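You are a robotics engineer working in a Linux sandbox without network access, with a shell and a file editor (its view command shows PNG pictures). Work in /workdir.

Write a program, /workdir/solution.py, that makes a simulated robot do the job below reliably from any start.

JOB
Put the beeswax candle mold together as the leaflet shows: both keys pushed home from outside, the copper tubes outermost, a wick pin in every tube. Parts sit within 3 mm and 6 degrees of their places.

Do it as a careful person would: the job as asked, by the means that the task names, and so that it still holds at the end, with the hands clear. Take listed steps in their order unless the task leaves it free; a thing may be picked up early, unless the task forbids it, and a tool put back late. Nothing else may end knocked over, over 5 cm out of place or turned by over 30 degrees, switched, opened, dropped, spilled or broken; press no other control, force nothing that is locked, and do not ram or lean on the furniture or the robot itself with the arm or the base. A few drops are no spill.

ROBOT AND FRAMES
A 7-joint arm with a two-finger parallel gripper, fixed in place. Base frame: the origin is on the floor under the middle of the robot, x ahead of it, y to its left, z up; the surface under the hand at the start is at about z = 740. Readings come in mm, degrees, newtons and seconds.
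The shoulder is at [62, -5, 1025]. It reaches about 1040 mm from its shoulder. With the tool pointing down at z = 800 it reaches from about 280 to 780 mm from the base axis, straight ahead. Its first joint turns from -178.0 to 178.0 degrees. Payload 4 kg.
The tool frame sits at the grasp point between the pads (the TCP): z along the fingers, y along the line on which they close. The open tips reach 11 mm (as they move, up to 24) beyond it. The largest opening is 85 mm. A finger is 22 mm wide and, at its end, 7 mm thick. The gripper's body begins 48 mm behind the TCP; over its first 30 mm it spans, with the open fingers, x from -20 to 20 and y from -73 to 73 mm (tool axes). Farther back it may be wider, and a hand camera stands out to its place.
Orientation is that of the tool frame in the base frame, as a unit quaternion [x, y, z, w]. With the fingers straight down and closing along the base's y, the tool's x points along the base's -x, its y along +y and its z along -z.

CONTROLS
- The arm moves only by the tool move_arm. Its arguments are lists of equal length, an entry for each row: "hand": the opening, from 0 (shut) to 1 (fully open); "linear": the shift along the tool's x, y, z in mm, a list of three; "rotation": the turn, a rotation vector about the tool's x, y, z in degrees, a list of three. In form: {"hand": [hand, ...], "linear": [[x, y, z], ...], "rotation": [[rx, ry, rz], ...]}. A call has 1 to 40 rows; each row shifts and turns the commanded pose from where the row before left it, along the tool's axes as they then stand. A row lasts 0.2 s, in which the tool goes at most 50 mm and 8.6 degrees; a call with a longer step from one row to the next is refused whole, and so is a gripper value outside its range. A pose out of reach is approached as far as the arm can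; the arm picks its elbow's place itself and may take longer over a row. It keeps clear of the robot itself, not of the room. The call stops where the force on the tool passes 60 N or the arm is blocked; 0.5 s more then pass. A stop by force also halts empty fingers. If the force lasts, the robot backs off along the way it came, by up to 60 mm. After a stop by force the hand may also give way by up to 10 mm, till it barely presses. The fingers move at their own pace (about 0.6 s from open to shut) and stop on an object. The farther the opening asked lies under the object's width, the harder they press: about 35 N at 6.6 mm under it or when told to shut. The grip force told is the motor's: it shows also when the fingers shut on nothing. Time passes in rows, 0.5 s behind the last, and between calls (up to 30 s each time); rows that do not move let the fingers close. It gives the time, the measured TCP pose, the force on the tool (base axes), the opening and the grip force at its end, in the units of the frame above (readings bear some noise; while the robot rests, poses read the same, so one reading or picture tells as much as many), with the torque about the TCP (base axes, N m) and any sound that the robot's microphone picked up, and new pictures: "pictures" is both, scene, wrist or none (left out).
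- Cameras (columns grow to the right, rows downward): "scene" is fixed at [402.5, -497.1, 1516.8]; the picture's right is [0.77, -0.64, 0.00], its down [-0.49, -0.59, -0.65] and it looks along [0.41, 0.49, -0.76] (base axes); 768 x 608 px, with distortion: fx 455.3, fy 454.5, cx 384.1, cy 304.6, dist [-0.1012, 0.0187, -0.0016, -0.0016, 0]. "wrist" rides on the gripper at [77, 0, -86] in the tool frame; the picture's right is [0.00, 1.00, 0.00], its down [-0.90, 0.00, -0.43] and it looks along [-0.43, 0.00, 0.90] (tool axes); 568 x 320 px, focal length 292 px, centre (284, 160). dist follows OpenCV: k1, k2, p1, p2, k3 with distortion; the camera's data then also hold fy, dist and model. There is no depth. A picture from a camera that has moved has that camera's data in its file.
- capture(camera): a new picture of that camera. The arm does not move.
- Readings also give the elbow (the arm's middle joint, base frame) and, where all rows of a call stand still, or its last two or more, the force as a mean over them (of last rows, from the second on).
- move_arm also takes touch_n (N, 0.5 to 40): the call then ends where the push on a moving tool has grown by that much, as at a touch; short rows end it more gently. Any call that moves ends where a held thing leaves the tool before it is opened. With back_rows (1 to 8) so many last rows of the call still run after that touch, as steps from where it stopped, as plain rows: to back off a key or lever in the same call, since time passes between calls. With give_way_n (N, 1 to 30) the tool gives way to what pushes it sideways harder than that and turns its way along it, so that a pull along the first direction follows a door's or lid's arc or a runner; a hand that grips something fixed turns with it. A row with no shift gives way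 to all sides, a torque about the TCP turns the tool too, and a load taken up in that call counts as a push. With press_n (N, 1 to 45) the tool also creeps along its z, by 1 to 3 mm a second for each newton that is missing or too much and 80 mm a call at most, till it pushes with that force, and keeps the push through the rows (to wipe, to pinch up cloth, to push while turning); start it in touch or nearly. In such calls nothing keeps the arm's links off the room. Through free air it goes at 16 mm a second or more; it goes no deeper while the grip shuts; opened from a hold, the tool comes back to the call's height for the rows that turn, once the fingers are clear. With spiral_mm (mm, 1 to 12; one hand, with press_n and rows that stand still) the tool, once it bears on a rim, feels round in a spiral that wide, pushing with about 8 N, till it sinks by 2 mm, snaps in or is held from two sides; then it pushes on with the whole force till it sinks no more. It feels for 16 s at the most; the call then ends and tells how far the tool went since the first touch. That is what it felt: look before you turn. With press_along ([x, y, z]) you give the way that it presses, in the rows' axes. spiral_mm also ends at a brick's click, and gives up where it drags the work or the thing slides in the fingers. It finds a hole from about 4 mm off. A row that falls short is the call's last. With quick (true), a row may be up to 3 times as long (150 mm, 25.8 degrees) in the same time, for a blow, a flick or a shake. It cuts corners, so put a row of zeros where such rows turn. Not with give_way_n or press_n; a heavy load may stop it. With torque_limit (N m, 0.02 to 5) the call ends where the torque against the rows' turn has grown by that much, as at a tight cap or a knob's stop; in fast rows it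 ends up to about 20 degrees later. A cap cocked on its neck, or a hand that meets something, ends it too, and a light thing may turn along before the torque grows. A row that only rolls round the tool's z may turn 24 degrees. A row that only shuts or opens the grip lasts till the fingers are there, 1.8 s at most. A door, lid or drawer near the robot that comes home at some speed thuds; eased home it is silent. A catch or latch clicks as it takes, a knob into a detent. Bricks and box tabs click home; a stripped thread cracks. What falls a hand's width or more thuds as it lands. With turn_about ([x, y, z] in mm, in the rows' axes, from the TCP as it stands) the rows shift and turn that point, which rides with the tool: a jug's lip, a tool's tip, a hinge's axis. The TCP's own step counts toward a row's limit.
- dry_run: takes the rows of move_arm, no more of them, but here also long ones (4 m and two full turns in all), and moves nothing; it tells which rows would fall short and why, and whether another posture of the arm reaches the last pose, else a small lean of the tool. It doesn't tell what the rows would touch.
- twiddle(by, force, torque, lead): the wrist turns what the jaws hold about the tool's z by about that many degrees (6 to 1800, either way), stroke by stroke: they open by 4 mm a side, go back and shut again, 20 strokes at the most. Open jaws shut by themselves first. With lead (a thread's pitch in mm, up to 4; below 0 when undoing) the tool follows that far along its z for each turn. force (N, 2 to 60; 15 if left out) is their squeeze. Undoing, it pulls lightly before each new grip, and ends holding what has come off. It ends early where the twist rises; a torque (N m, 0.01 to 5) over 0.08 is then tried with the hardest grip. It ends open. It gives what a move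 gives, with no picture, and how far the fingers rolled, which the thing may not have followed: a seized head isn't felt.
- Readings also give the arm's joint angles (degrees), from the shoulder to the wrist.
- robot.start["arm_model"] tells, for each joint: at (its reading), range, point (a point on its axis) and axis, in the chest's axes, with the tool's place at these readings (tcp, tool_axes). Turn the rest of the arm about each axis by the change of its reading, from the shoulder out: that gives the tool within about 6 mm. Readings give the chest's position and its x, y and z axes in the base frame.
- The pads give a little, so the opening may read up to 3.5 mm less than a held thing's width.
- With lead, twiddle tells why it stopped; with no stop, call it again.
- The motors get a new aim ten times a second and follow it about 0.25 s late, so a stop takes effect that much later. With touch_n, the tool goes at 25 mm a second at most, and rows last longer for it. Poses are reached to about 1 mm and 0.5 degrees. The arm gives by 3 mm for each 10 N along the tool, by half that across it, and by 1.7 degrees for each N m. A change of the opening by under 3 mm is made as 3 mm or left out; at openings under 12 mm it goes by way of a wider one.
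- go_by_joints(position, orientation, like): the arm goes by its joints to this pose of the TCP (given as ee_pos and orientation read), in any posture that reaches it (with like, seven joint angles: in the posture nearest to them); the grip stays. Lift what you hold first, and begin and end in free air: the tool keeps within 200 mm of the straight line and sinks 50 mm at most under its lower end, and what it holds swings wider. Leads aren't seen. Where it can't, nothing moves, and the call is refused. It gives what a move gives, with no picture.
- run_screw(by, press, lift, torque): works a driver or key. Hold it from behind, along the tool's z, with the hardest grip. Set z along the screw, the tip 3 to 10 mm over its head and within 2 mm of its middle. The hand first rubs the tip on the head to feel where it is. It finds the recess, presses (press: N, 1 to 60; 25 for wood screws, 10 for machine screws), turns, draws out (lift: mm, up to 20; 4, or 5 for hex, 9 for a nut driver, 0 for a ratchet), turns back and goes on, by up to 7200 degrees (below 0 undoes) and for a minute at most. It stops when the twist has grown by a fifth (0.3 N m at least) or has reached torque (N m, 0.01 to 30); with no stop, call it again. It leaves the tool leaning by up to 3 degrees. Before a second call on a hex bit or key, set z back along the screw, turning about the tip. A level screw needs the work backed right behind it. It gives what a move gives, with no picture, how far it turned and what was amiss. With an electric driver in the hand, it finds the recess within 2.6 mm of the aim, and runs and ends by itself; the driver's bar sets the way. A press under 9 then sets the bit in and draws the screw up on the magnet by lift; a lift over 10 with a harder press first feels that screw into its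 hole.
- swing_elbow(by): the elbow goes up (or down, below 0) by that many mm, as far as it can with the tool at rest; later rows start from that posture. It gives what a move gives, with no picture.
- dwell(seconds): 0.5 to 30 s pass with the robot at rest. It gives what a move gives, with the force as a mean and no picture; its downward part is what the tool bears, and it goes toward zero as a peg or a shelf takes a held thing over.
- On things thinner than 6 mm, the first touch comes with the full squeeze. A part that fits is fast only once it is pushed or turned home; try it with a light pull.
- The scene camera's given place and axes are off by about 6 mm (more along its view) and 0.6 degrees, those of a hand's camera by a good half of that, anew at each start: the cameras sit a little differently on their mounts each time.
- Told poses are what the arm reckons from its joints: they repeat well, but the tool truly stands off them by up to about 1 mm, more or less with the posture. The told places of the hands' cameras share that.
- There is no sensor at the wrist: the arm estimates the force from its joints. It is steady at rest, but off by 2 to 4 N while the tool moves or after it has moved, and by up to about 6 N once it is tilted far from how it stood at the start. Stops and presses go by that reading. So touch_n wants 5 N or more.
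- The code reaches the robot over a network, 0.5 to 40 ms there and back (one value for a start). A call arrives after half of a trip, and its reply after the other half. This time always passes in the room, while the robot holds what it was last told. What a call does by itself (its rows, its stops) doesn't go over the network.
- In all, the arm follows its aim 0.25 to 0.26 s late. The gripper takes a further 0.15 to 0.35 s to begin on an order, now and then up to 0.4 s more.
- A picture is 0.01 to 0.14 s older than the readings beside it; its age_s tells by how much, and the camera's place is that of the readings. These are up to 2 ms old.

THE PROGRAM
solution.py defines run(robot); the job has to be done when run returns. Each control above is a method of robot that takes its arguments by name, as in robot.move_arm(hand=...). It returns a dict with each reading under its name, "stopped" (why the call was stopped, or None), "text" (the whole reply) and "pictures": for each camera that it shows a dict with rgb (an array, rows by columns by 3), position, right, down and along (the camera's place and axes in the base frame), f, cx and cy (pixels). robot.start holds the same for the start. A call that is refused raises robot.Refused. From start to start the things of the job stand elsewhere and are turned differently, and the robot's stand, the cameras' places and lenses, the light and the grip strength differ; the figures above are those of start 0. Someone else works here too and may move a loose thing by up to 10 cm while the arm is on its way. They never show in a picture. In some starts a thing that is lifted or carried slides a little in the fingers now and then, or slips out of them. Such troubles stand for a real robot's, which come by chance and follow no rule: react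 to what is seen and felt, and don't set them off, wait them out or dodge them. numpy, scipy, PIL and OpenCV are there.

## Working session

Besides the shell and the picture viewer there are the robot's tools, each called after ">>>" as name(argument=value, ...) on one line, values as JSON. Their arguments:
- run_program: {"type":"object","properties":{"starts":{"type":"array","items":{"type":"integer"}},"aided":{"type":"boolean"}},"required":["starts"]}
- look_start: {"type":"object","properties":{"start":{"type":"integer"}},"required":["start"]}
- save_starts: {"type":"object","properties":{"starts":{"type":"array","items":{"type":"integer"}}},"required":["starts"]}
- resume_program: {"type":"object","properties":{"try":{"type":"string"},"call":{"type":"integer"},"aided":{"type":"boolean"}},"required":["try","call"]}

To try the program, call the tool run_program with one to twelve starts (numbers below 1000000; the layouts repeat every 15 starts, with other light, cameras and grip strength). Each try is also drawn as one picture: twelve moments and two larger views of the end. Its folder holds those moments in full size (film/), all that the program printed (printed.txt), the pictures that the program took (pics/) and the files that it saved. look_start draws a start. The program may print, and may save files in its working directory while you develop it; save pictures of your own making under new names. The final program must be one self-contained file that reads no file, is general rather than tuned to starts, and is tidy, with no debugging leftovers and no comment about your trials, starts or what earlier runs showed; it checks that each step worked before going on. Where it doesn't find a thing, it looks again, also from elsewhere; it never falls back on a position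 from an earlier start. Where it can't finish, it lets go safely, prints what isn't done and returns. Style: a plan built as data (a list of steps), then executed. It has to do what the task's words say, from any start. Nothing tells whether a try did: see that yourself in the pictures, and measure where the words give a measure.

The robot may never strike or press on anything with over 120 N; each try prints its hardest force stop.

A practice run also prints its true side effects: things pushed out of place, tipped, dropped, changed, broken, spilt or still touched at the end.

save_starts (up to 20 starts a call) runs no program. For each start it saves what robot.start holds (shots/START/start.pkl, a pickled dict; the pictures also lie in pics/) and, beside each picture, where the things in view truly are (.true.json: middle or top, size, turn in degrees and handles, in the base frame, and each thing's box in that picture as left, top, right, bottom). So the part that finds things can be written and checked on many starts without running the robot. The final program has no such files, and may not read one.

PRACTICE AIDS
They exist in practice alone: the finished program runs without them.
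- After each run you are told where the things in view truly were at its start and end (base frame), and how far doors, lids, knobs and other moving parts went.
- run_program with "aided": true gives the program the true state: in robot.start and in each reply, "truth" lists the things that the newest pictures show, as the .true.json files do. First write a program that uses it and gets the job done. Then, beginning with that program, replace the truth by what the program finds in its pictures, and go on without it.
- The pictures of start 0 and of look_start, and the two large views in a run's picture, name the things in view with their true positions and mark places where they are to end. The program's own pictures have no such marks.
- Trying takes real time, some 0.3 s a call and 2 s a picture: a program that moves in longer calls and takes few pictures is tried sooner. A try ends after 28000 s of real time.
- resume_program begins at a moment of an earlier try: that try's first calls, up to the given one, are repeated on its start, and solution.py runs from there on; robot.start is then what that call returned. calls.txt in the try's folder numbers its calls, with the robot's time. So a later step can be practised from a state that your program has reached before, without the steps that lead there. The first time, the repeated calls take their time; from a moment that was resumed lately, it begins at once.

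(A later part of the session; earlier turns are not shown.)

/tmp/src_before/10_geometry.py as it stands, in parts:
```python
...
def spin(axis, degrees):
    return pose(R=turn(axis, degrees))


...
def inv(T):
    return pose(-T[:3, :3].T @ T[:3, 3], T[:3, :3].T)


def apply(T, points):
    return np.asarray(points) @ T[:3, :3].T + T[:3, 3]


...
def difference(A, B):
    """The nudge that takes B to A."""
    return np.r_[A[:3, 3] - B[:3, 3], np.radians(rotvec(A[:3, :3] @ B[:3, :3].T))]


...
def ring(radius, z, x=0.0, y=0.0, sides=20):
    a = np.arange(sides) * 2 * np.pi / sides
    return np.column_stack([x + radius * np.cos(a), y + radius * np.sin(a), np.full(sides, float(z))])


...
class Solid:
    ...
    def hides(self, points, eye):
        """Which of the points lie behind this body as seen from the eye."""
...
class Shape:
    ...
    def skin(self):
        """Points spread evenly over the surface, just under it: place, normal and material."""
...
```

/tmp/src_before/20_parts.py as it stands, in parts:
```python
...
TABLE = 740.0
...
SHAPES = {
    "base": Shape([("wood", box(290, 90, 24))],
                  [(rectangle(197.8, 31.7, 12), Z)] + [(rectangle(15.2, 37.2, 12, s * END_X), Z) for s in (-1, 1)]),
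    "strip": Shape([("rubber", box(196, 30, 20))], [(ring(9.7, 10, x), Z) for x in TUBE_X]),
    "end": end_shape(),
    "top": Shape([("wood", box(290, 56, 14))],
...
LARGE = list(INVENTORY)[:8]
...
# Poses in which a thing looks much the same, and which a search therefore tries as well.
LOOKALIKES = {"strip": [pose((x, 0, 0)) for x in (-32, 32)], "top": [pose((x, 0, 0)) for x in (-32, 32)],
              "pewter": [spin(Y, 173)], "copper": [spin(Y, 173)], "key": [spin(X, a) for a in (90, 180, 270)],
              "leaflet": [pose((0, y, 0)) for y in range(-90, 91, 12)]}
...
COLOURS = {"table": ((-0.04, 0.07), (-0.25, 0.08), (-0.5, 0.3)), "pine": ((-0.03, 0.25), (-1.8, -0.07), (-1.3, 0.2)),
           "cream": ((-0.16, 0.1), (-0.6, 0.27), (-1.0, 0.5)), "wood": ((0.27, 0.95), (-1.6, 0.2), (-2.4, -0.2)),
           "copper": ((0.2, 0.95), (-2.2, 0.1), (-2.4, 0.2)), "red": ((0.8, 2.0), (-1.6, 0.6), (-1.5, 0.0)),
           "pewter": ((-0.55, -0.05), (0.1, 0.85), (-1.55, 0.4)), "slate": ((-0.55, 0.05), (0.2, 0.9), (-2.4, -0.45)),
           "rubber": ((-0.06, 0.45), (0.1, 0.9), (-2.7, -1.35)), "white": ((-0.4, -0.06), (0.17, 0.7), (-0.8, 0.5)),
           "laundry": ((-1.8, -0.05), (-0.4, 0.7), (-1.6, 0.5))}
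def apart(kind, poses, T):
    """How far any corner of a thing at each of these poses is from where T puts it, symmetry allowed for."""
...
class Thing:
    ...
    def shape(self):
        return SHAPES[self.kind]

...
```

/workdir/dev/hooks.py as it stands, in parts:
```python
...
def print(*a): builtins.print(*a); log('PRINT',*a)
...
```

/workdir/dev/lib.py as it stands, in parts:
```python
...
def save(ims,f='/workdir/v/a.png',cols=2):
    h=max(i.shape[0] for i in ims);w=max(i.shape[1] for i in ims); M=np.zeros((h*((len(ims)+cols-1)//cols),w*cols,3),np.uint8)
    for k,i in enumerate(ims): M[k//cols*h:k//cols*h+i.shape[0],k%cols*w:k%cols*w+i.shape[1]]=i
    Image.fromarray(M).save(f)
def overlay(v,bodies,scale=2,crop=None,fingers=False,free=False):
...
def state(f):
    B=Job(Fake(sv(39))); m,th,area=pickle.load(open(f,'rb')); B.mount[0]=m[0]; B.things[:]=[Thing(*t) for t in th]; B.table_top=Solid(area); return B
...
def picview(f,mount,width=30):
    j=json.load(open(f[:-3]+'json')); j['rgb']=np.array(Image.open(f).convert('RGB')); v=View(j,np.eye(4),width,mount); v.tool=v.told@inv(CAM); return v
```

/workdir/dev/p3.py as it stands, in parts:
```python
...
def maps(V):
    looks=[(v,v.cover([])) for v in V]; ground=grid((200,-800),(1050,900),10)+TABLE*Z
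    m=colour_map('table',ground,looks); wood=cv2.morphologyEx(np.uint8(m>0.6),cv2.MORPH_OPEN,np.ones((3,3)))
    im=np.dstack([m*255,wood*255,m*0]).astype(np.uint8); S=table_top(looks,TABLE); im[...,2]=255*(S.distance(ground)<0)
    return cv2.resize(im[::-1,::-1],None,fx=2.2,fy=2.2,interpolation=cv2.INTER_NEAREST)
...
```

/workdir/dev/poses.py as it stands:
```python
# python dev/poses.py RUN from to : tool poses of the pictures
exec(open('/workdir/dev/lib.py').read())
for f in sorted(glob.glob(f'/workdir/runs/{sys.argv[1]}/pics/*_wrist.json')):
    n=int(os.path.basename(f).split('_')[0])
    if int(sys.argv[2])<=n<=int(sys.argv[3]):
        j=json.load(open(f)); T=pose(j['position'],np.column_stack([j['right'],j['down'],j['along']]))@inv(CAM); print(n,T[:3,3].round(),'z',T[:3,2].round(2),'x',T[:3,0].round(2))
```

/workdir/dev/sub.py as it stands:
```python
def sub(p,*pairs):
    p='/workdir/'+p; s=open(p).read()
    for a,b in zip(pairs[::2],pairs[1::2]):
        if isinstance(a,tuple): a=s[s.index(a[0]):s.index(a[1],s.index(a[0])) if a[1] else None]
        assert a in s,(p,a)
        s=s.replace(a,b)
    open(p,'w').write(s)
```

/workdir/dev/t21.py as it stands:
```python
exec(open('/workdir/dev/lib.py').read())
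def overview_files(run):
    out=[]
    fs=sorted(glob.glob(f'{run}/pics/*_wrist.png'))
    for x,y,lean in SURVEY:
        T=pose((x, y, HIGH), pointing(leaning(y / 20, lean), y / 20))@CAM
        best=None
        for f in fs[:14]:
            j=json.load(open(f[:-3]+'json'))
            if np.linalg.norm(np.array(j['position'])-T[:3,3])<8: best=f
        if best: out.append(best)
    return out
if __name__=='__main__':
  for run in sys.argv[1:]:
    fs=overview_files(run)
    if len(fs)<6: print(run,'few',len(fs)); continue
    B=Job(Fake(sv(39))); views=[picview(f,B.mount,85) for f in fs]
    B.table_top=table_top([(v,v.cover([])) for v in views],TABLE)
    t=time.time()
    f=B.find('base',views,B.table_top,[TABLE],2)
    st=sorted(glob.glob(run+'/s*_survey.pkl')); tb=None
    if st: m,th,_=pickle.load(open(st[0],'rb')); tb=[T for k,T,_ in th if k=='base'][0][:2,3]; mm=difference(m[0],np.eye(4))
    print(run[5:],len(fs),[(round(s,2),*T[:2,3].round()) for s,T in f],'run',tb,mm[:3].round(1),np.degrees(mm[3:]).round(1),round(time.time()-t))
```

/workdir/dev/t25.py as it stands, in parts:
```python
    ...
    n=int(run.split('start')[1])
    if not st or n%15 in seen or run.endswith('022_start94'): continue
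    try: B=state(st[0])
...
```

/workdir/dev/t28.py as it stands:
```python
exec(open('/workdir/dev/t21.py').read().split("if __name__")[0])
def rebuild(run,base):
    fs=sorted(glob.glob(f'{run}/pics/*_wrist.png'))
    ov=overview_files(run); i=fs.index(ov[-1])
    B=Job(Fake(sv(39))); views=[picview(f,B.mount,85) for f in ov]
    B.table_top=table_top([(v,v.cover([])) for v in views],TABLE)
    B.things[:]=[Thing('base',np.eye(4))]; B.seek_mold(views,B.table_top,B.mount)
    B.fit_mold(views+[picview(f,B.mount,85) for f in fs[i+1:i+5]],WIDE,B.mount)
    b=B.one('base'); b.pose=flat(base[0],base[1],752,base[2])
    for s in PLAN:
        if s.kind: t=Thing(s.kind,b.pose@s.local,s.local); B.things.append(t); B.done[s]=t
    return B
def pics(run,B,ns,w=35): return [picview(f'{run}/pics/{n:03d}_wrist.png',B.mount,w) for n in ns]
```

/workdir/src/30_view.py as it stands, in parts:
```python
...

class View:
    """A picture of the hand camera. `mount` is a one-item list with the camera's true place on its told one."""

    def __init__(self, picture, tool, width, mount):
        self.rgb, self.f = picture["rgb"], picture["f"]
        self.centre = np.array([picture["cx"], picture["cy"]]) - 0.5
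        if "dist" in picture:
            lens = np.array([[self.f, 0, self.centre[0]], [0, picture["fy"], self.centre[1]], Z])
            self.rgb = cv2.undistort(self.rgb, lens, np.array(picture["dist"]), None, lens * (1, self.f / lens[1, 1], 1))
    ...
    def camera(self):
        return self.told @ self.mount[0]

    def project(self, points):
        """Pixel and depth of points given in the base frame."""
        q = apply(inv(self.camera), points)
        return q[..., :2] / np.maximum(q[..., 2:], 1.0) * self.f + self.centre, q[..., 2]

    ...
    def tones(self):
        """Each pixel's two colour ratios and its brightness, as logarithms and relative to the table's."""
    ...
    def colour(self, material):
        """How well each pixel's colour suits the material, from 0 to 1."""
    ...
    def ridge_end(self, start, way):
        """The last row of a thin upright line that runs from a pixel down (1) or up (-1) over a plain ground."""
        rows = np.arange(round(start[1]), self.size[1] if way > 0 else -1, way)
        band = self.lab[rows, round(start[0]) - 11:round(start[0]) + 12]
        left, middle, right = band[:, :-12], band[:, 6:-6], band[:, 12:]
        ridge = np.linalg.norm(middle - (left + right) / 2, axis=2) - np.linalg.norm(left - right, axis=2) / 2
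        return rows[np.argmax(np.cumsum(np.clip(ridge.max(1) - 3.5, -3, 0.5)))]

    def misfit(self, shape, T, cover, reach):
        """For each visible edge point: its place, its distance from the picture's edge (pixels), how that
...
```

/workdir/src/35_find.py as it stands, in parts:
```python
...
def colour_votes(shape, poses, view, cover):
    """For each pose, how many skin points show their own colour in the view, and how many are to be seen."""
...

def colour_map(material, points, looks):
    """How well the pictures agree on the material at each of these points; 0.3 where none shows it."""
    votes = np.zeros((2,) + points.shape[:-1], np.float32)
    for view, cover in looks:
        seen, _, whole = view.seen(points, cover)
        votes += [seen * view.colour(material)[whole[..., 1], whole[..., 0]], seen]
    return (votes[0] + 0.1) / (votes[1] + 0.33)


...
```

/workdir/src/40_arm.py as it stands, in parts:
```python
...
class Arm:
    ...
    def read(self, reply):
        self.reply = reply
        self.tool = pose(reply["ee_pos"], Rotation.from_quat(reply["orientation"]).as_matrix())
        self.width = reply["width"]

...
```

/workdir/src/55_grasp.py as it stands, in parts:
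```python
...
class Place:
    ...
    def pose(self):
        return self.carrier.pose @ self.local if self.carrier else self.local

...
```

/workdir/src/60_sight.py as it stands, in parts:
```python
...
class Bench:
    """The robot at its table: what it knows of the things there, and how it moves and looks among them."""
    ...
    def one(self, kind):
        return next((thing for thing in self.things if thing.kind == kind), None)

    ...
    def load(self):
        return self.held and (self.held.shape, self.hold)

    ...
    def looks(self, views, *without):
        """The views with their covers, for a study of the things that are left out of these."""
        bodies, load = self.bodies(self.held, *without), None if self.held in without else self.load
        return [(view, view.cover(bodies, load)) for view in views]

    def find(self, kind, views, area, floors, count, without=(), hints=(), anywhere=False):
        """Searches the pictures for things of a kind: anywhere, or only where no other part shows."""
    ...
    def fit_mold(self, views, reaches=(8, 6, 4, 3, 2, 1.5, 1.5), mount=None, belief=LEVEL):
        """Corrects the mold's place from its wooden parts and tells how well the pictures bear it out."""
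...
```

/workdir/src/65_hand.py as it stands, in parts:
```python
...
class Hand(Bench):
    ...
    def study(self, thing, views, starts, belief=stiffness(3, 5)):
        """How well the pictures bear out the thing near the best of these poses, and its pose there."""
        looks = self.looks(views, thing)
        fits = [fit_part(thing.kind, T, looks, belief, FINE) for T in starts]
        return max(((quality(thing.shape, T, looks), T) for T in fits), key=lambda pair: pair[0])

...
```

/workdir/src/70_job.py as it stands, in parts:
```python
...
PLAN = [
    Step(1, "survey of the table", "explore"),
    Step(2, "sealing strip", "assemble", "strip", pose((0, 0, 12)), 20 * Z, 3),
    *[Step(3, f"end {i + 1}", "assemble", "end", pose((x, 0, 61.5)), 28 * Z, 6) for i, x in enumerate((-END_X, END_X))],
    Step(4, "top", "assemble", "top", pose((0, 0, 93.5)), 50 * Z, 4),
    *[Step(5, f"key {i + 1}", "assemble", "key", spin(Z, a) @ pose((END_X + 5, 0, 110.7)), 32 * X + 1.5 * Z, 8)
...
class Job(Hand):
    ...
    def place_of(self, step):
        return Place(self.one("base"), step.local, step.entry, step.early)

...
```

View /workdir/v/a.png

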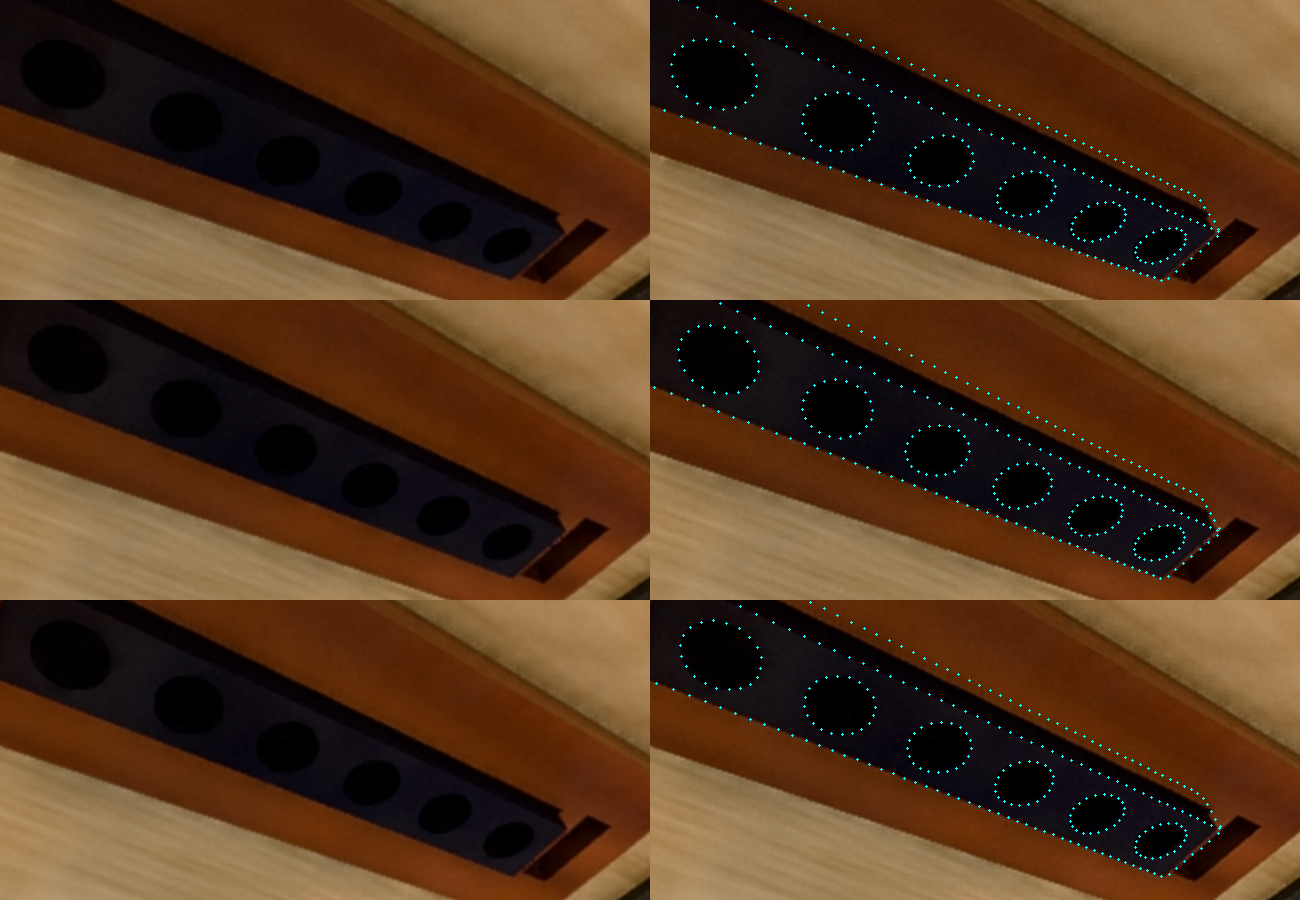

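```bash
cd /workdir; cat > dev/t31.py <<'EOF'
exec(open('/workdir/dev/t28.py').read())
run='runs/024_start1001'; B=rebuild(run,(461,116,93))
st=PLAN[1]; t=B.done[st]; B.things[:]=[B.one('base'),t]
def stats(B,t,V):
    for v,cov in B.looks(V,t):
        p,n,m=t.shape.skin; w=apply(t.pose,p); facing=((v.camera[:3,3]-w)*(n@t.pose[:3,:3].T)).sum(1)>0
        seen,_,wh=v.seen(w,cov); k=seen&facing; tn=v.tones[wh[k,1],wh[k,0]]
        print('  ',k.sum(),np.percentile(tn,[10,50,90],axis=0).T.round(2).tolist(),round(float(v.colour('rubber')[wh[k,1],wh[k,0]].mean()),2),np.median(v.rgb[wh[k,1],wh[k,0]],axis=0))
V=pics(run,B,(153,154),50); B.fit_mold(V); stats(B,t,V)
for f in sorted(glob.glob('runs/02[0-3]*/s*_end1.pkl')):
    run=os.path.dirname(f); B=state(f); t=B.one('strip'); c=t.pose[:3,3]; V=[]
    if t.place is None: continue
    for p in sorted(glob.glob(run+'/pics/*_wrist.json'))[20:70]:
        j=json.load(open(p))
        if abs(np.linalg.norm(np.array(j['position'])-c)-190)<12: V.append(picview(p[:-4]+'png',B.mount,50))
    print(run[5:],end=''); stats(B,t,V[1:2] or V[:1])
EOF
python dev/t31.py 2>&1 | sed -E 's/([0-9]\.[0-9]{2})[0-9]+/\1/g'
```

```text
   186 [[-0.1, 0.08, 0.51], [0.2, 0.59, 0.83], [-2.79, -2.26, -1.79]] 0.53 [14.   9.5 14. ]
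   170 [[-0.08, 0.15, 0.55], [-0.16, 0.66, 0.87], [-2.76, -2.14, -1.7]] 0.43 [15.   9.5 14. ]
020_start75   171 [[-0.05, 0.05, 0.39], [0.38, 0.57, 0.77], [-2.68, -2.12, -1.77]] 0.76 [14. 10. 15.]
020_start76   174 [[-0.04, 0.04, 0.44], [0.28, 0.5, 0.7], [-2.77, -1.99, -1.58]] 0.71 [20.  15.  20.5]
020_start77   177 [[-0.03, 0.21, 0.42], [0.37, 0.55, 0.68], [-2.64, -2.03, -1.65]] 0.81 [22. 11. 12.]
020_start79   189 [[0.03, 0.14, 0.51], [0.17, 0.58, 0.74], [-2.43, -1.98, -1.67]] 0.84 [21. 13. 18.]
020_start85   171 [[-0.01, 0.11, 0.5], [0.26, 0.56, 0.75], [-2.78, -2.07, -1.65]] 0.73 [19. 12. 19.]
021_start78   186 [[-0.11, -0.01, 0.4], [0.47, 0.62, 1.06], [-2.57, -1.88, -1.53]] 0.48 [19. 15. 22.]
021_start86   173 [[-0.03, 0.22, 0.53], [0.31, 0.61, 0.72], [-2.55, -2.04, -1.69]] 0.78 [16.  9. 12.]
021_start87   171 [[-0.03, 0.25, 0.61], [0.07, 0.46, 0.64], [-2.62, -2.09, -1.54]] 0.61 [19. 10. 11.]
021_start89   169 [[0.01, 0.08, 0.36], [0.33, 0.47, 0.67], [-2.78, -1.9, -1.52]] 0.8 [23. 15. 19.]
021_start91   189 [[-0.0, 0.08, 0.53], [0.2, 0.58, 0.73], [-2.82, -1.93, -1.64]] 0.72 [22. 15. 23.]
022_start100   184 [[-0.04, 0.06, 0.37], [0.32, 0.51, 0.7], [-2.96, -1.95, -1.53]] 0.61 [20.  14.  18.5]
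022_start90   171 [[-0.07, 0.03, 0.36], [0.26, 0.56, 0.75], [-2.85, -2.13, -1.53]] 0.53 [14.  9. 13.]
022_start92   182 [[-0.03, 0.17, 0.36], [0.42, 0.58, 0.74], [-2.62, -2.07, -1.73]] 0.8 [16.  8. 10.]
022_start95Traceback (most recent call last):
  File "/workdir/dev/t31.py", line 16, in <module>
    print(run[5:],end=''); stats(B,t,V[1:2] or V[:1])
                           ~~~~~^^^^^^^^^^^^^^^^^^^^^
  File "/workdir/dev/t31.py", line 8, in stats
    print('  ',k.sum(),np.percentile(tn,[10,50,90],axis=0).T.round(2).tolist(),round(float(v.colour('rubber')[wh[k,1],wh[k,0]].mean()),2),np.median(v.rgb[wh[k,1],wh[k,0]],axis=0))
                       ~~~~~~~~~~~~~^^^^^^^^^^^^^^^^^^^^^^
    return _quantile_unchecked(
        a, q, axis, out, overwrite_input, method, keepdims, weights)
    return _ureduce(a,
                    func=_quantile_ureduce_func,
    ...<5 lines>...
                    overwrite_input=overwrite_input,
                    method=method)
    r = func(a, **kwargs)
    result = _quantile(arr,
                       quantiles=q,
    ...<2 lines>...
                       out=out,
                       weights=wgt)
    slices_having_nans = np.isnan(arr[-1, ...])
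                                  ~~~^^^^^^^^^
IndexError: index -1 is out of bounds for axis 0 with size 0
```

```bash
cd /workdir; cat > dev/t32.py <<'EOF'
exec(open('/workdir/dev/t28.py').read())
run='runs/024_start1001'
fm=Bench.fit_mold
def g(self,*a,**k):
    q=fm(self,*a,**k); print('fit',len(a[0]),round(q,2),self.one('base').pose[:2,3],difference(self.mount[0],np.eye(4))[:3],np.degrees(difference(self.mount[0],np.eye(4))[3:])); return q
Bench.fit_mold=g
B=rebuild(run,(455,117,93)); st=PLAN[1]; t=B.done[st]; B.things[:]=[B.one('base'),t]
V=pics(run,B,(248,249),50); B.fit_mold(V)
s,T=B.study(t,V,[t.pose]); print(s,difference(T,t.pose))
for v,cov in B.looks(V,t):
    _,off,_,con,ways=v.misfit(t.shape,T,cov,2); print(len(off),np.percentile(con,[10,30,50,70,90]),np.percentile(np.abs(off),[10,50,90]),colour_votes(t.shape,T[None],v,cov).T)
save([overlay(v,[B.one('base').body,(t.shape,T)],2) for v in V],cols=1)
EOF
python dev/t32.py; python dev/poses.py 024_start1001 0 90 | awk '{print $1,$2,$3,$4,$5}' | sed 's/\[ */[/; s/ z.*//; s/\.//g' | tr '\n' ' '; head -60 runs/024_start1001/calls.txt | awk '{printf "%s:%s ",$1,$2}'
```

```text
fit 8 0.0 [0. 0.] [0. 0. 0.] [0. 0. 0.]
fit 8 0.9 [464.33 112.89] [-1.2  -0.37  1.5 ] [ 0.43  0.27 -0.  ]
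fit 8 0.29 [498.99 575.1 ] [-4.9  -5.81  3.  ] [-0.01 -0.81 -0.45]
fit 12 0.9 [463.4  114.44] [-2.54 -2.28  2.6 ] [ 0.08  0.24 -0.08]
fit 2 0.53 [454.26 117.16] [-2.54 -2.28  2.6 ] [ 0.08  0.24 -0.08]
0.34038805272003686 [-0.93  0.81  1.49  0.   -0.03 -0.  ]
190 [ 1.65  2.22  2.56 10.21 12.39] [0.03 0.62 1.56] [[ 5.31 25.  ]]
239 [ 1.62  2.22  2.61  3.92 13.36] [0.05 0.29 0.92] [[ 9.73 22.  ]]
0 [386 249 1009] 4 [479 540 1081] 5 [489 290 1080] 6 [505 40 1080] 8 [494 -231 1079] 9 [600 -330 1080] 10 [610 -60 1080] 12 [600 200 1079] 13 [570 450 1079] 14 [464 88 949] 16 [483 133 952] 17 [418 191 936] 20 [419 185 938] 21 [524 -153 1010] 23 [466 -68 986] 25 [439 -89 993] 27 [450 -303 989] 28 [517 412 992] 30 [440 489 988] 31 [367 407 968] 32 [466 317 965] 36 [465 420 844] 37 [483 456 849] 41 [523 423 829] 45 [524 426 805] 46 [472 114 930] 48 [463 116 812] 51 [463 114 841] 53 [486 107 863] 55 [465 122 865] 57 [466 123 870] 58 [459 44 849] 60 [462 114 837] 64 [463 113 823] 65 [473 112 929] 66 [463 114 810] 70 [464 113 837] 71 [488 120 861] 72 [467 135 865] 74 [468 136 870] 75 [461 58 849] 77 [461 114 837] 81 [462 113 823] 82 [472 113 929] 83 [463 114 810] 87 [463 114 836] 88 [488 119 862] 89 [467 135 863] 90 [468 136 871] 1:0.9 2:9.6 3:10.7 4:13.0 5:15.4 6:17.7 7:19.4 8:21.7 9:24.0 10:26.4 11:39.9 12:41.7 13:44.1 14:46.0 15:47.7 16:67.5 17:70.3 18:72.1 19:74.6 20:78.8 21:83.9 22:86.1 23:88.5 24:91.8 25:124.4 26:127.4 27:133.9 28:138.0 29:140.0 30:144.3 31:146.9 32:148.0 33:149.5 34:155.9 35:159.8 36:161.7 37:162.8 38:164.1 39:167.3 40:169.0 41:173.9 42:175.8 43:179.1 44:181.5 45:185.7 46:188.2 47:189.3 48:191.0 49:195.2 50:199.2 51:200.9 52:202.0 53:203.3 54:206.6 55:211.6 56:213.5 57:216.7 58:219.2 59:223.3 60:225.8 
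```

View /workdir/v/a.png

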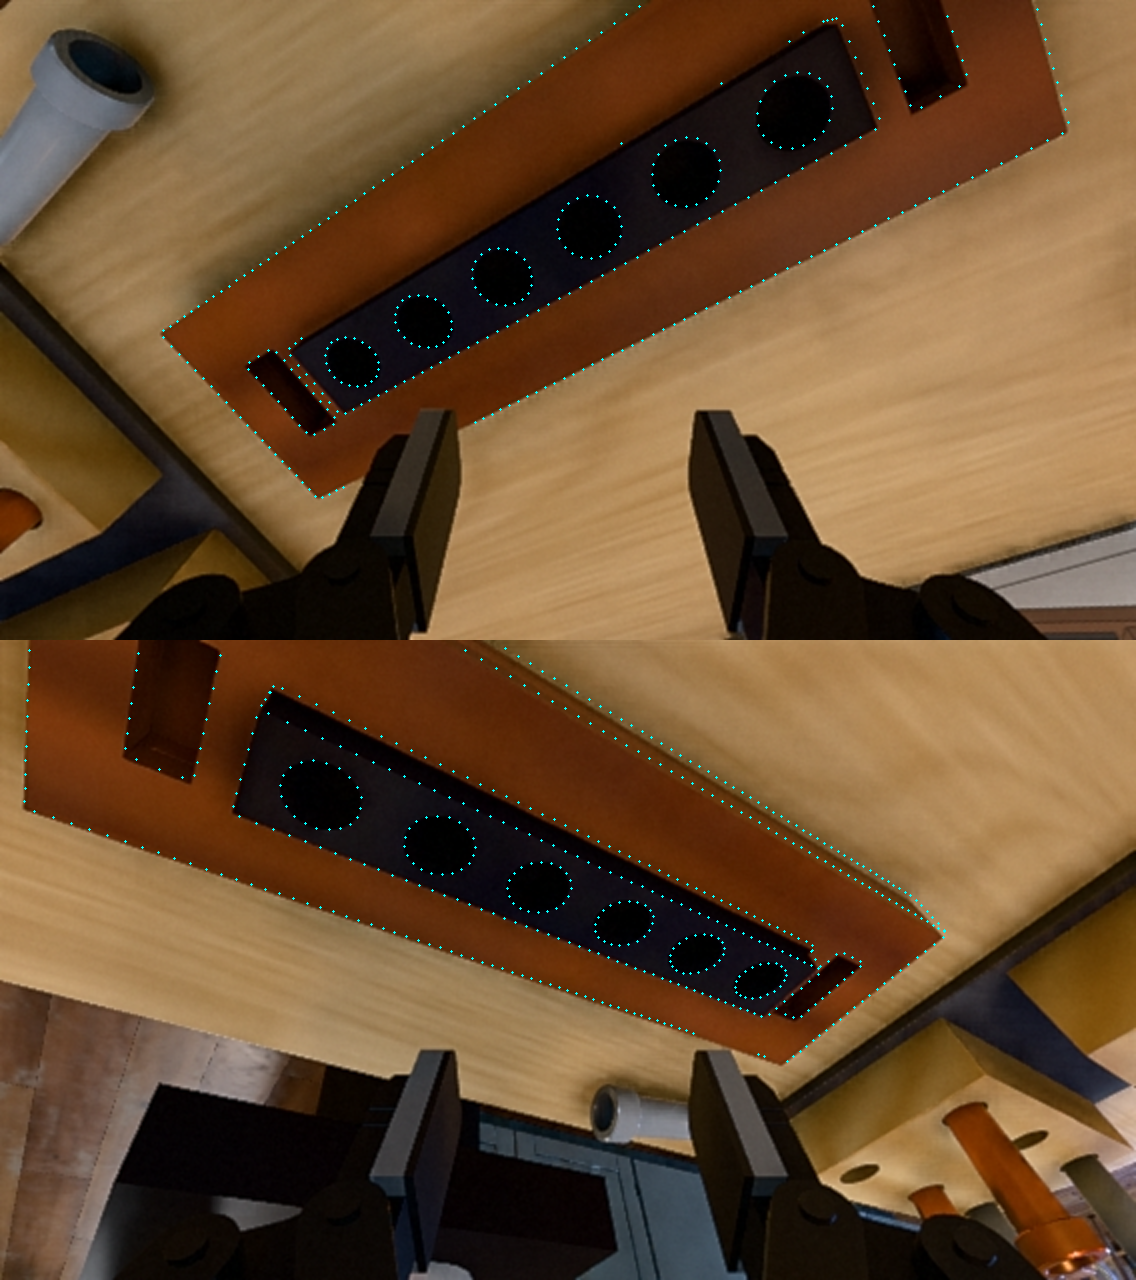

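```bash
cd /workdir; cat > dev/t33.py <<'EOF'
exec(open('/workdir/dev/t28.py').read())
OLD=COLOURS['rubber']; NEW=((-0.13,0.55),(0.05,1.1),(-3.2,-1.35))
def both(f):
    out=[]
    for c in (OLD,NEW):
        COLOURS['rubber']=c
        for v in V: v.maps.clear()
        out.append(f())
    return out
run='runs/024_start1001'; B=rebuild(run,(455,117,93)); t=B.done[PLAN[1]]; B.things[:]=[B.one('base'),t]
V=pics(run,B,(248,249),50); B.fit_mold(V); print(both(lambda:round(B.study(t,V,[t.pose])[0],2)))
for f in sorted(glob.glob('runs/02[1-3]*/s02?_survey.pkl')):
    run=os.path.dirname(f)
    if run.endswith('022_start94'): continue
    B=state(f); t=B.one('strip'); fs=sorted(glob.glob(run+'/pics/*_wrist.png'))[1:23]; V=[picview(p,B.mount,85) for p in fs[:20]]
    B.things[:]=[o for o in B.things if o.kind in LARGE[:6]]
    r=both(lambda:[(round(s,2),round(float(apart('strip',T,t.pose)))) for s,T in B.find('strip',V,B.table_top,[TABLE+4],2)])
    print(run[5:],r,flush=True)
EOF
timeout 550 python dev/t33.py
```

```text
[0.34, 0.6]
021_start78 [[(0.77, 0), (0.64, 64)], [(0.77, 0), (0.64, 32)]]
021_start86 [[(0.67, 0)], [(0.67, 0), (0.54, 32)]]
021_start87 [[(0.79, 0), (0.65, 32)], [(0.79, 0), (0.65, 32)]]
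021_start89 [[(0.93, 0), (0.77, 32)], [(0.77, 32), (0.75, 64)]]
021_start91 [[(0.81, 0), (0.68, 64)], [(0.81, 0), (0.68, 32)]]
022_start100 [[(0.92, 0), (0.8, 32)], [(0.92, 0), (0.8, 32)]]
022_start90 [[(0.91, 0), (0.77, 32)], [(0.91, 0), (0.77, 32)]]
022_start92 [[(0.75, 0), (0.62, 32)], [(0.75, 0), (0.62, 32)]]
022_start95 [[(0.94, 0), (0.67, 32)], [(0.94, 0), (0.76, 32)]]
023_start94 [[(0.93, 0), (0.77, 32)], [(0.93, 0), (0.77, 32)]]
023_start96 [[(0.94, 0), (0.78, 32)], [(0.94, 0), (0.78, 32)]]
023_start97 [[(0.89, 0), (0.77, 32)], [(0.89, 0), (0.77, 32)]]
023_start98 [[(0.75, 32), (0.73, 64)], [(0.88, 0), (0.75, 32)]]
023_start99 [[(0.72, 0), (0.62, 32)], [(0.73, 0), (0.62, 64)]]
```

```bash
cd /workdir; cat > /tmp/ed.py <<'EOF'
exec(open('dev/sub.py').read())
sub('src/20_parts.py','''"rubber": ((-0.06, 0.45), (0.1, 0.9), (-2.7, -1.35))''','''"rubber": ((-0.13, 0.55), (0.05, 1.1), (-3.2, -1.35))''',
'''LOOKALIKES = {"strip": [pose((x, 0, 0)) for x in (-32, 32)], "top": [pose((x, 0, 0)) for x in (-32, 32)],
              "pewter": [spin(Y, 173)], "copper": [spin(Y, 173)], "key"''','''HOLE_SHIFTS = [pose((32 * holes, 0, 0)) for holes in (-3, -2, -1, 1, 2, 3)]
LOOKALIKES = {"strip": HOLE_SHIFTS, "top": HOLE_SHIFTS, "pewter": [spin(Y, 173)], "copper": [spin(Y, 173)],
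              "key"''')
sub('src/35_find.py','''def colour_map(''','''def cross_turn(T, looks):
    """By how many degrees the cross of a pin is turned from pose T: its arms show as lines across two circles."""
    lines, knob = np.zeros(180), SHAPES["pin"].solids[0]
    for (view, cover), radius in itertools.product(looks, (9.5, 11.5)):
        circle = ring(radius, 32.5, sides=len(lines))
        seen, pixels, _ = view.seen(apply(T, circle), cover)
        seen &= ~knob.hides(circle, apply(inv(T), view.camera[:3, 3]))
        middle = cv2.remap(view.lab, np.float32(pixels[None]), None, cv2.INTER_LINEAR)[0]
        ridge = ridge_height(np.roll(middle, 7, 0), middle, np.roll(middle, -7, 0))
        lines += np.clip(ridge, 0, 15) * np.roll(seen, 7) * seen * np.roll(seen, -7)
    folded = sum(np.roll(lines, by) for by in range(-2, 3)).reshape(4, -1).sum(0)
    return (2 * np.argmax(folded) + 45) % 90 - 45


def colour_map(''')
sub('src/30_view.py','''class View:''','''def ridge_height(left, middle, right):
    """How much a colour stands out as a line between the colours on its two sides."""
    return np.linalg.norm(middle - (left + right) / 2, axis=-1) - np.linalg.norm(left - right, axis=-1) / 2


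class View:''',
'''        left, middle, right = band[:, :-12], band[:, 6:-6], band[:, 12:]
        ridge = np.linalg.norm(middle - (left + right) / 2, axis=2) - np.linalg.norm(left - right, axis=2) / 2
''','''        ridge = ridge_height(band[:, :-12], band[:, 6:-6], band[:, 12:])
''')
EOF
python /tmp/ed.py; cat > dev/t34.py <<'EOF'
exec(open('/workdir/dev/lib.py').read())
for run in sys.argv[1:]:
    f=sorted(glob.glob(f'{run}/s*_wickpin6.pkl'))
    if not f: continue
    B=state(f[0]); pins=sorted([t for t in B.things if t.kind=='pin' and t.place is not None],key=lambda t:t.place[0,3])
    st=[s for s in PLAN if s.name=='wick pin 6'][0]; p=Thing('pin',B.place_of(st).pose,st.local); B.things[:]=[t for t in B.things if t.kind!='pin' or t.place is not None]+[p]; pins.append(p)
    V=[picview(f,B.mount,35) for f in sorted(glob.glob(f'{run}/pics/*_wrist.png'))[-160:]]
    out=[]
    for k,p in enumerate(pins):
        c=apply(p.pose,p.shape.skin[0][:40]).mean(0)
        vs=[v for v in V if abs(np.linalg.norm(v.camera[:3,3]-c)-190)<6 and np.linalg.norm(v.project(c[None])[0][0]-(284,119))<8][-2:]
        if not vs: out.append('-'); continue
        keep=list(B.things); B.things[:]=[t for t in keep if t not in pins[k+1:]]
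        B.fit_mold(vs); T=B.study(p,vs,[p.pose])[1]
        out.append(round(cross_turn(T,B.looks(vs,p))+np.degrees(difference(T,p.pose)[5])))
        B.things[:]=keep
    c=B.one('top').pose[:3,3]
    vs=[v for v in V if abs(np.linalg.norm(v.camera[:3,3]-c)-260)<12][-4:]; B.fit_mold(vs); far=[]
    for p in pins:
        T=B.study(p,vs,[p.pose])[1]; far.append(round(cross_turn(T,B.looks(vs,p))+np.degrees(difference(T,p.pose)[5])))
    print(run[5:],out,len(vs),far,flush=True)
EOF
timeout 550 python dev/t34.py runs/021_* runs/022_* runs/023_*
```

```text
021_start78 [0, 0, 0, -3, -2, 0] 4 [-2, 0, 0, -3, 0, 2]
021_start86 [0, 0, 0, 0, 0, 2] 4 [-4, 0, 0, -2, -2, 0]
021_start87 [-2, 2, 0, 0, 0, -2] 4 [-2, 0, 0, 0, 0, -2]
021_start89 [0, 0, 0, 2, 0, 0] 4 [0, 0, 0, 0, 0, 0]
021_start91 [0, 0, -2, -12, 0, -8] 4 [0, 0, -6, -12, 0, -5]
022_start100 [0, 0, 2, 0, -3, 0] 4 [0, 0, 1, 0, -3, 0]
022_start90 [-2, 0, 0, 0, 0, 0] 4 [0, 0, 0, 0, 0, -2]
022_start92 [0, 0, 0, 0, -2, -5] 4 [2, 0, -2, 0, -1, -4]
022_start95 [0, -2, 0, 0, 0, -2] 4 [0, 0, 0, 0, 0, 0]
023_start94 [-2, 0, -1, 0, 0, 0] 4 [-2, -1, 0, 0, 0, 0]
023_start96 [-2, 0, 0, 0, 0, 0] 4 [0, 0, 1, 0, 0, 2]
023_start98 [2, 0, 0, 0, 3, 0] 4 [0, 0, 0, -1, 1, 0]
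023_start99 [0, 0, 2, 0, -2, -6] 4 [0, 0, 0, 0, 0, 0]
```

```bash
cd /workdir; wc -l src/*.py solution.py; grep -n "def sits" -A75 src/70_job.py
```

```text
    22 src/00_head.py
   197 src/10_geometry.py
   155 src/20_parts.py
   172 src/30_view.py
   248 src/35_find.py
   146 src/40_arm.py
   144 src/50_plan.py
   214 src/55_grasp.py
   187 src/60_sight.py
   224 src/65_hand.py
   296 src/70_job.py
  1986 solution.py
  3991 total
155:    def sits(self, thing, place, views):
156-        """Whether the pictures show a part in its place; it then belongs to the mold.
157-        The first checks of a part ask for more than the job does."""
158-        goal = min((place.pose @ twist for twist in equivalents(thing.kind, place.pose, 15)),
159-                   key=lambda T: angle(T[:3, 0], thing.pose[:3, 0]))
160-        strict = self.misses[thing] < 3
161-        starts = [shifted(goal, unit(place.way) * by) for by in (0, 5, 11)]
162-        if strict and thing.kind == "pin":
163-            starts += [goal @ spin(Z, sign * a) for a in range(8, 45, 4) for sign in (-1, 1)]
164-        score, thing.pose = self.study(thing, views, starts)
165-        error, limit = difference(thing.pose, goal), 2.4 if strict else 3.0
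166-        tilt = angle(thing.pose[:3, 2], goal[:3, 2]) if thing.kind in TUBES else np.degrees(np.linalg.norm(error[3:]))
167-        thing.place = None
168-        if seen_enough(thing.kind, score) and np.linalg.norm(error[:3] / (1, 1, 1.25)) < limit and tilt < 2 * limit:
169-            thing.place, thing.pose = inv(place.carrier.pose) @ goal, goal
170-        self.misses[thing] += thing.place is None
171-        return thing.place is not None
172-
173-    def seated(self, thing, place):
174-        """Looks at a part that is about at its place, having pushed it home if it is a key."""
175-        if self.in_slot(thing, place):
176-            self.push_home(thing, place)
177-        if apart(thing.kind, thing.pose, place.pose) > 5:
178-            return False
179-        views = self.close_looks(thing)
180-        self.check_mold(views)
181-        return self.sits(thing, place, views)
182-
183-    def advance(self, thing, place):
184-        """Takes a part to its place, or else to where it is easier to take. False if there is no way to."""
185-        grasp = self.plan(thing, place)
186-        push = None if grasp else best_push(self.planner, thing, self.table_top)
187-        if push:
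188-            self.shove(thing, *push)
189-            return True
190-        grasp = grasp or self.plan(thing, place, (5,), GRAZING)
191-        if grasp:
192-            self.pick(thing, grasp)
193-            self.deliver(place, grasp.place)
194-        return bool(grasp)
195-
196-    def deliver(self, *places):
197-        place = next((place for place in places if self.dock_at(place)), None)
198-        if place:
199-            self.put(place)
200-        else:
201-            self.set_aside()
202-
203-    def assemble(self, step):
204-        """Brings a part to its place. After a trouble it tries the place once more, and then a new grip."""
205-        place, thing, troubles = self.place_of(step), None, 0
206-        self.missed.clear()
207-        if self.held:
208-            self.set_aside()
209-        for _ in range(ATTEMPTS):
210-            try:
211-                if self.held and troubles % 2:
212-                    self.deliver(place)
213-                elif self.held:
214-                    self.set_aside()
215-                else:
216-                    if troubles == 4:
217-                        troubles += 1
218-                        self.survey()
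219-                    thing = thing if thing in self.things else self.choose(step.kind, place)
220-                    if not thing:
221-                        print(f"{step.name}: no {step.kind} is in sight")
222-                        break
223-                    self.locate(thing)
224-                    if not self.in_slot(thing, place) and not self.advance(thing, place):
225-                        print(f"{step.name}: the {step.kind} cannot be grasped where it is")
226-                        break
227-                if self.seated(thing, place):
228-                    self.done[step] = thing
229-                    break
230-            except Trouble as trouble:
```

```bash
cd /workdir; grep -n "def cross_turn" -B2 -A40 src/35_find.py; grep -n "SEEN" src/*.py; cat dev/build.sh
```

```text
97-
98-
99:def cross_turn(T, looks):
100-    """By how many degrees the cross of a pin is turned from pose T: its arms show as lines across two circles."""
101-    lines, knob = np.zeros(180), SHAPES["pin"].solids[0]
102-    for (view, cover), radius in itertools.product(looks, (9.5, 11.5)):
103-        circle = ring(radius, 32.5, sides=len(lines))
104-        seen, pixels, _ = view.seen(apply(T, circle), cover)
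105-        seen &= ~knob.hides(circle, apply(inv(T), view.camera[:3, 3]))
106-        middle = cv2.remap(view.lab, np.float32(pixels[None]), None, cv2.INTER_LINEAR)[0]
107-        ridge = ridge_height(np.roll(middle, 7, 0), middle, np.roll(middle, -7, 0))
108-        lines += np.clip(ridge, 0, 15) * np.roll(seen, 7) * seen * np.roll(seen, -7)
109-    folded = sum(np.roll(lines, by) for by in range(-2, 3)).reshape(4, -1).sum(0)
110-    return (2 * np.argmax(folded) + 45) % 90 - 45
111-
112-
113-def colour_map(material, points, looks):
114-    """How well the pictures agree on the material at each of these points; 0.3 where none shows it."""
115-    votes = np.zeros((2,) + points.shape[:-1], np.float32)
116-    for view, cover in looks:
117-        seen, _, whole = view.seen(points, cover)
118-        votes += [seen * view.colour(material)[whole[..., 1], whole[..., 0]], seen]
119-    return (votes[0] + 0.1) / (votes[1] + 0.33)
120-
121-
122-def grid(low, high, cell):
123-    axes = [np.arange(a, b, cell) for a, b in zip(low[:2], high[:2])]
124-    return np.stack(np.meshgrid(*axes, [0.0], indexing="ij"), -1)[:, :, 0]
125-
126-
127-def guesses(kind, looks, area, floor):
128-    """Resting poses within an area (a Solid) at which the pictures show the thing's colours."""
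129-    shape = SHAPES[kind]
130-    cell = float(np.clip(shape.radius / 18, 3.5, 8))
131-    border = int(shape.radius / cell) + 4
132-    ground = grid(area.corners.min(0) - border * cell, area.corners.max(0) + border * cell, cell)
133-    centres = ground[border:-border, border:-border]
134-    outside = area.distance(centres + floor * Z) > 0
135-    layer = lru_cache(maxsize=None)(lambda material, z: colour_map(material, ground + z * Z, looks))
136-
137-    def correlate(points, materials):
138-        total = np.zeros(outside.shape, np.float32)
139-        for (x, y, z), material in zip(points, materials):
src/65_hand.py:7:SEEN = {"pin": 0.3}
src/65_hand.py:13:    return score > SEEN.get(kind, 0.45)
#!/bin/sh
# build.sh [extra dev files] -> solution.py
cd /workdir; cat src/*.py "$@" > solution.py
```

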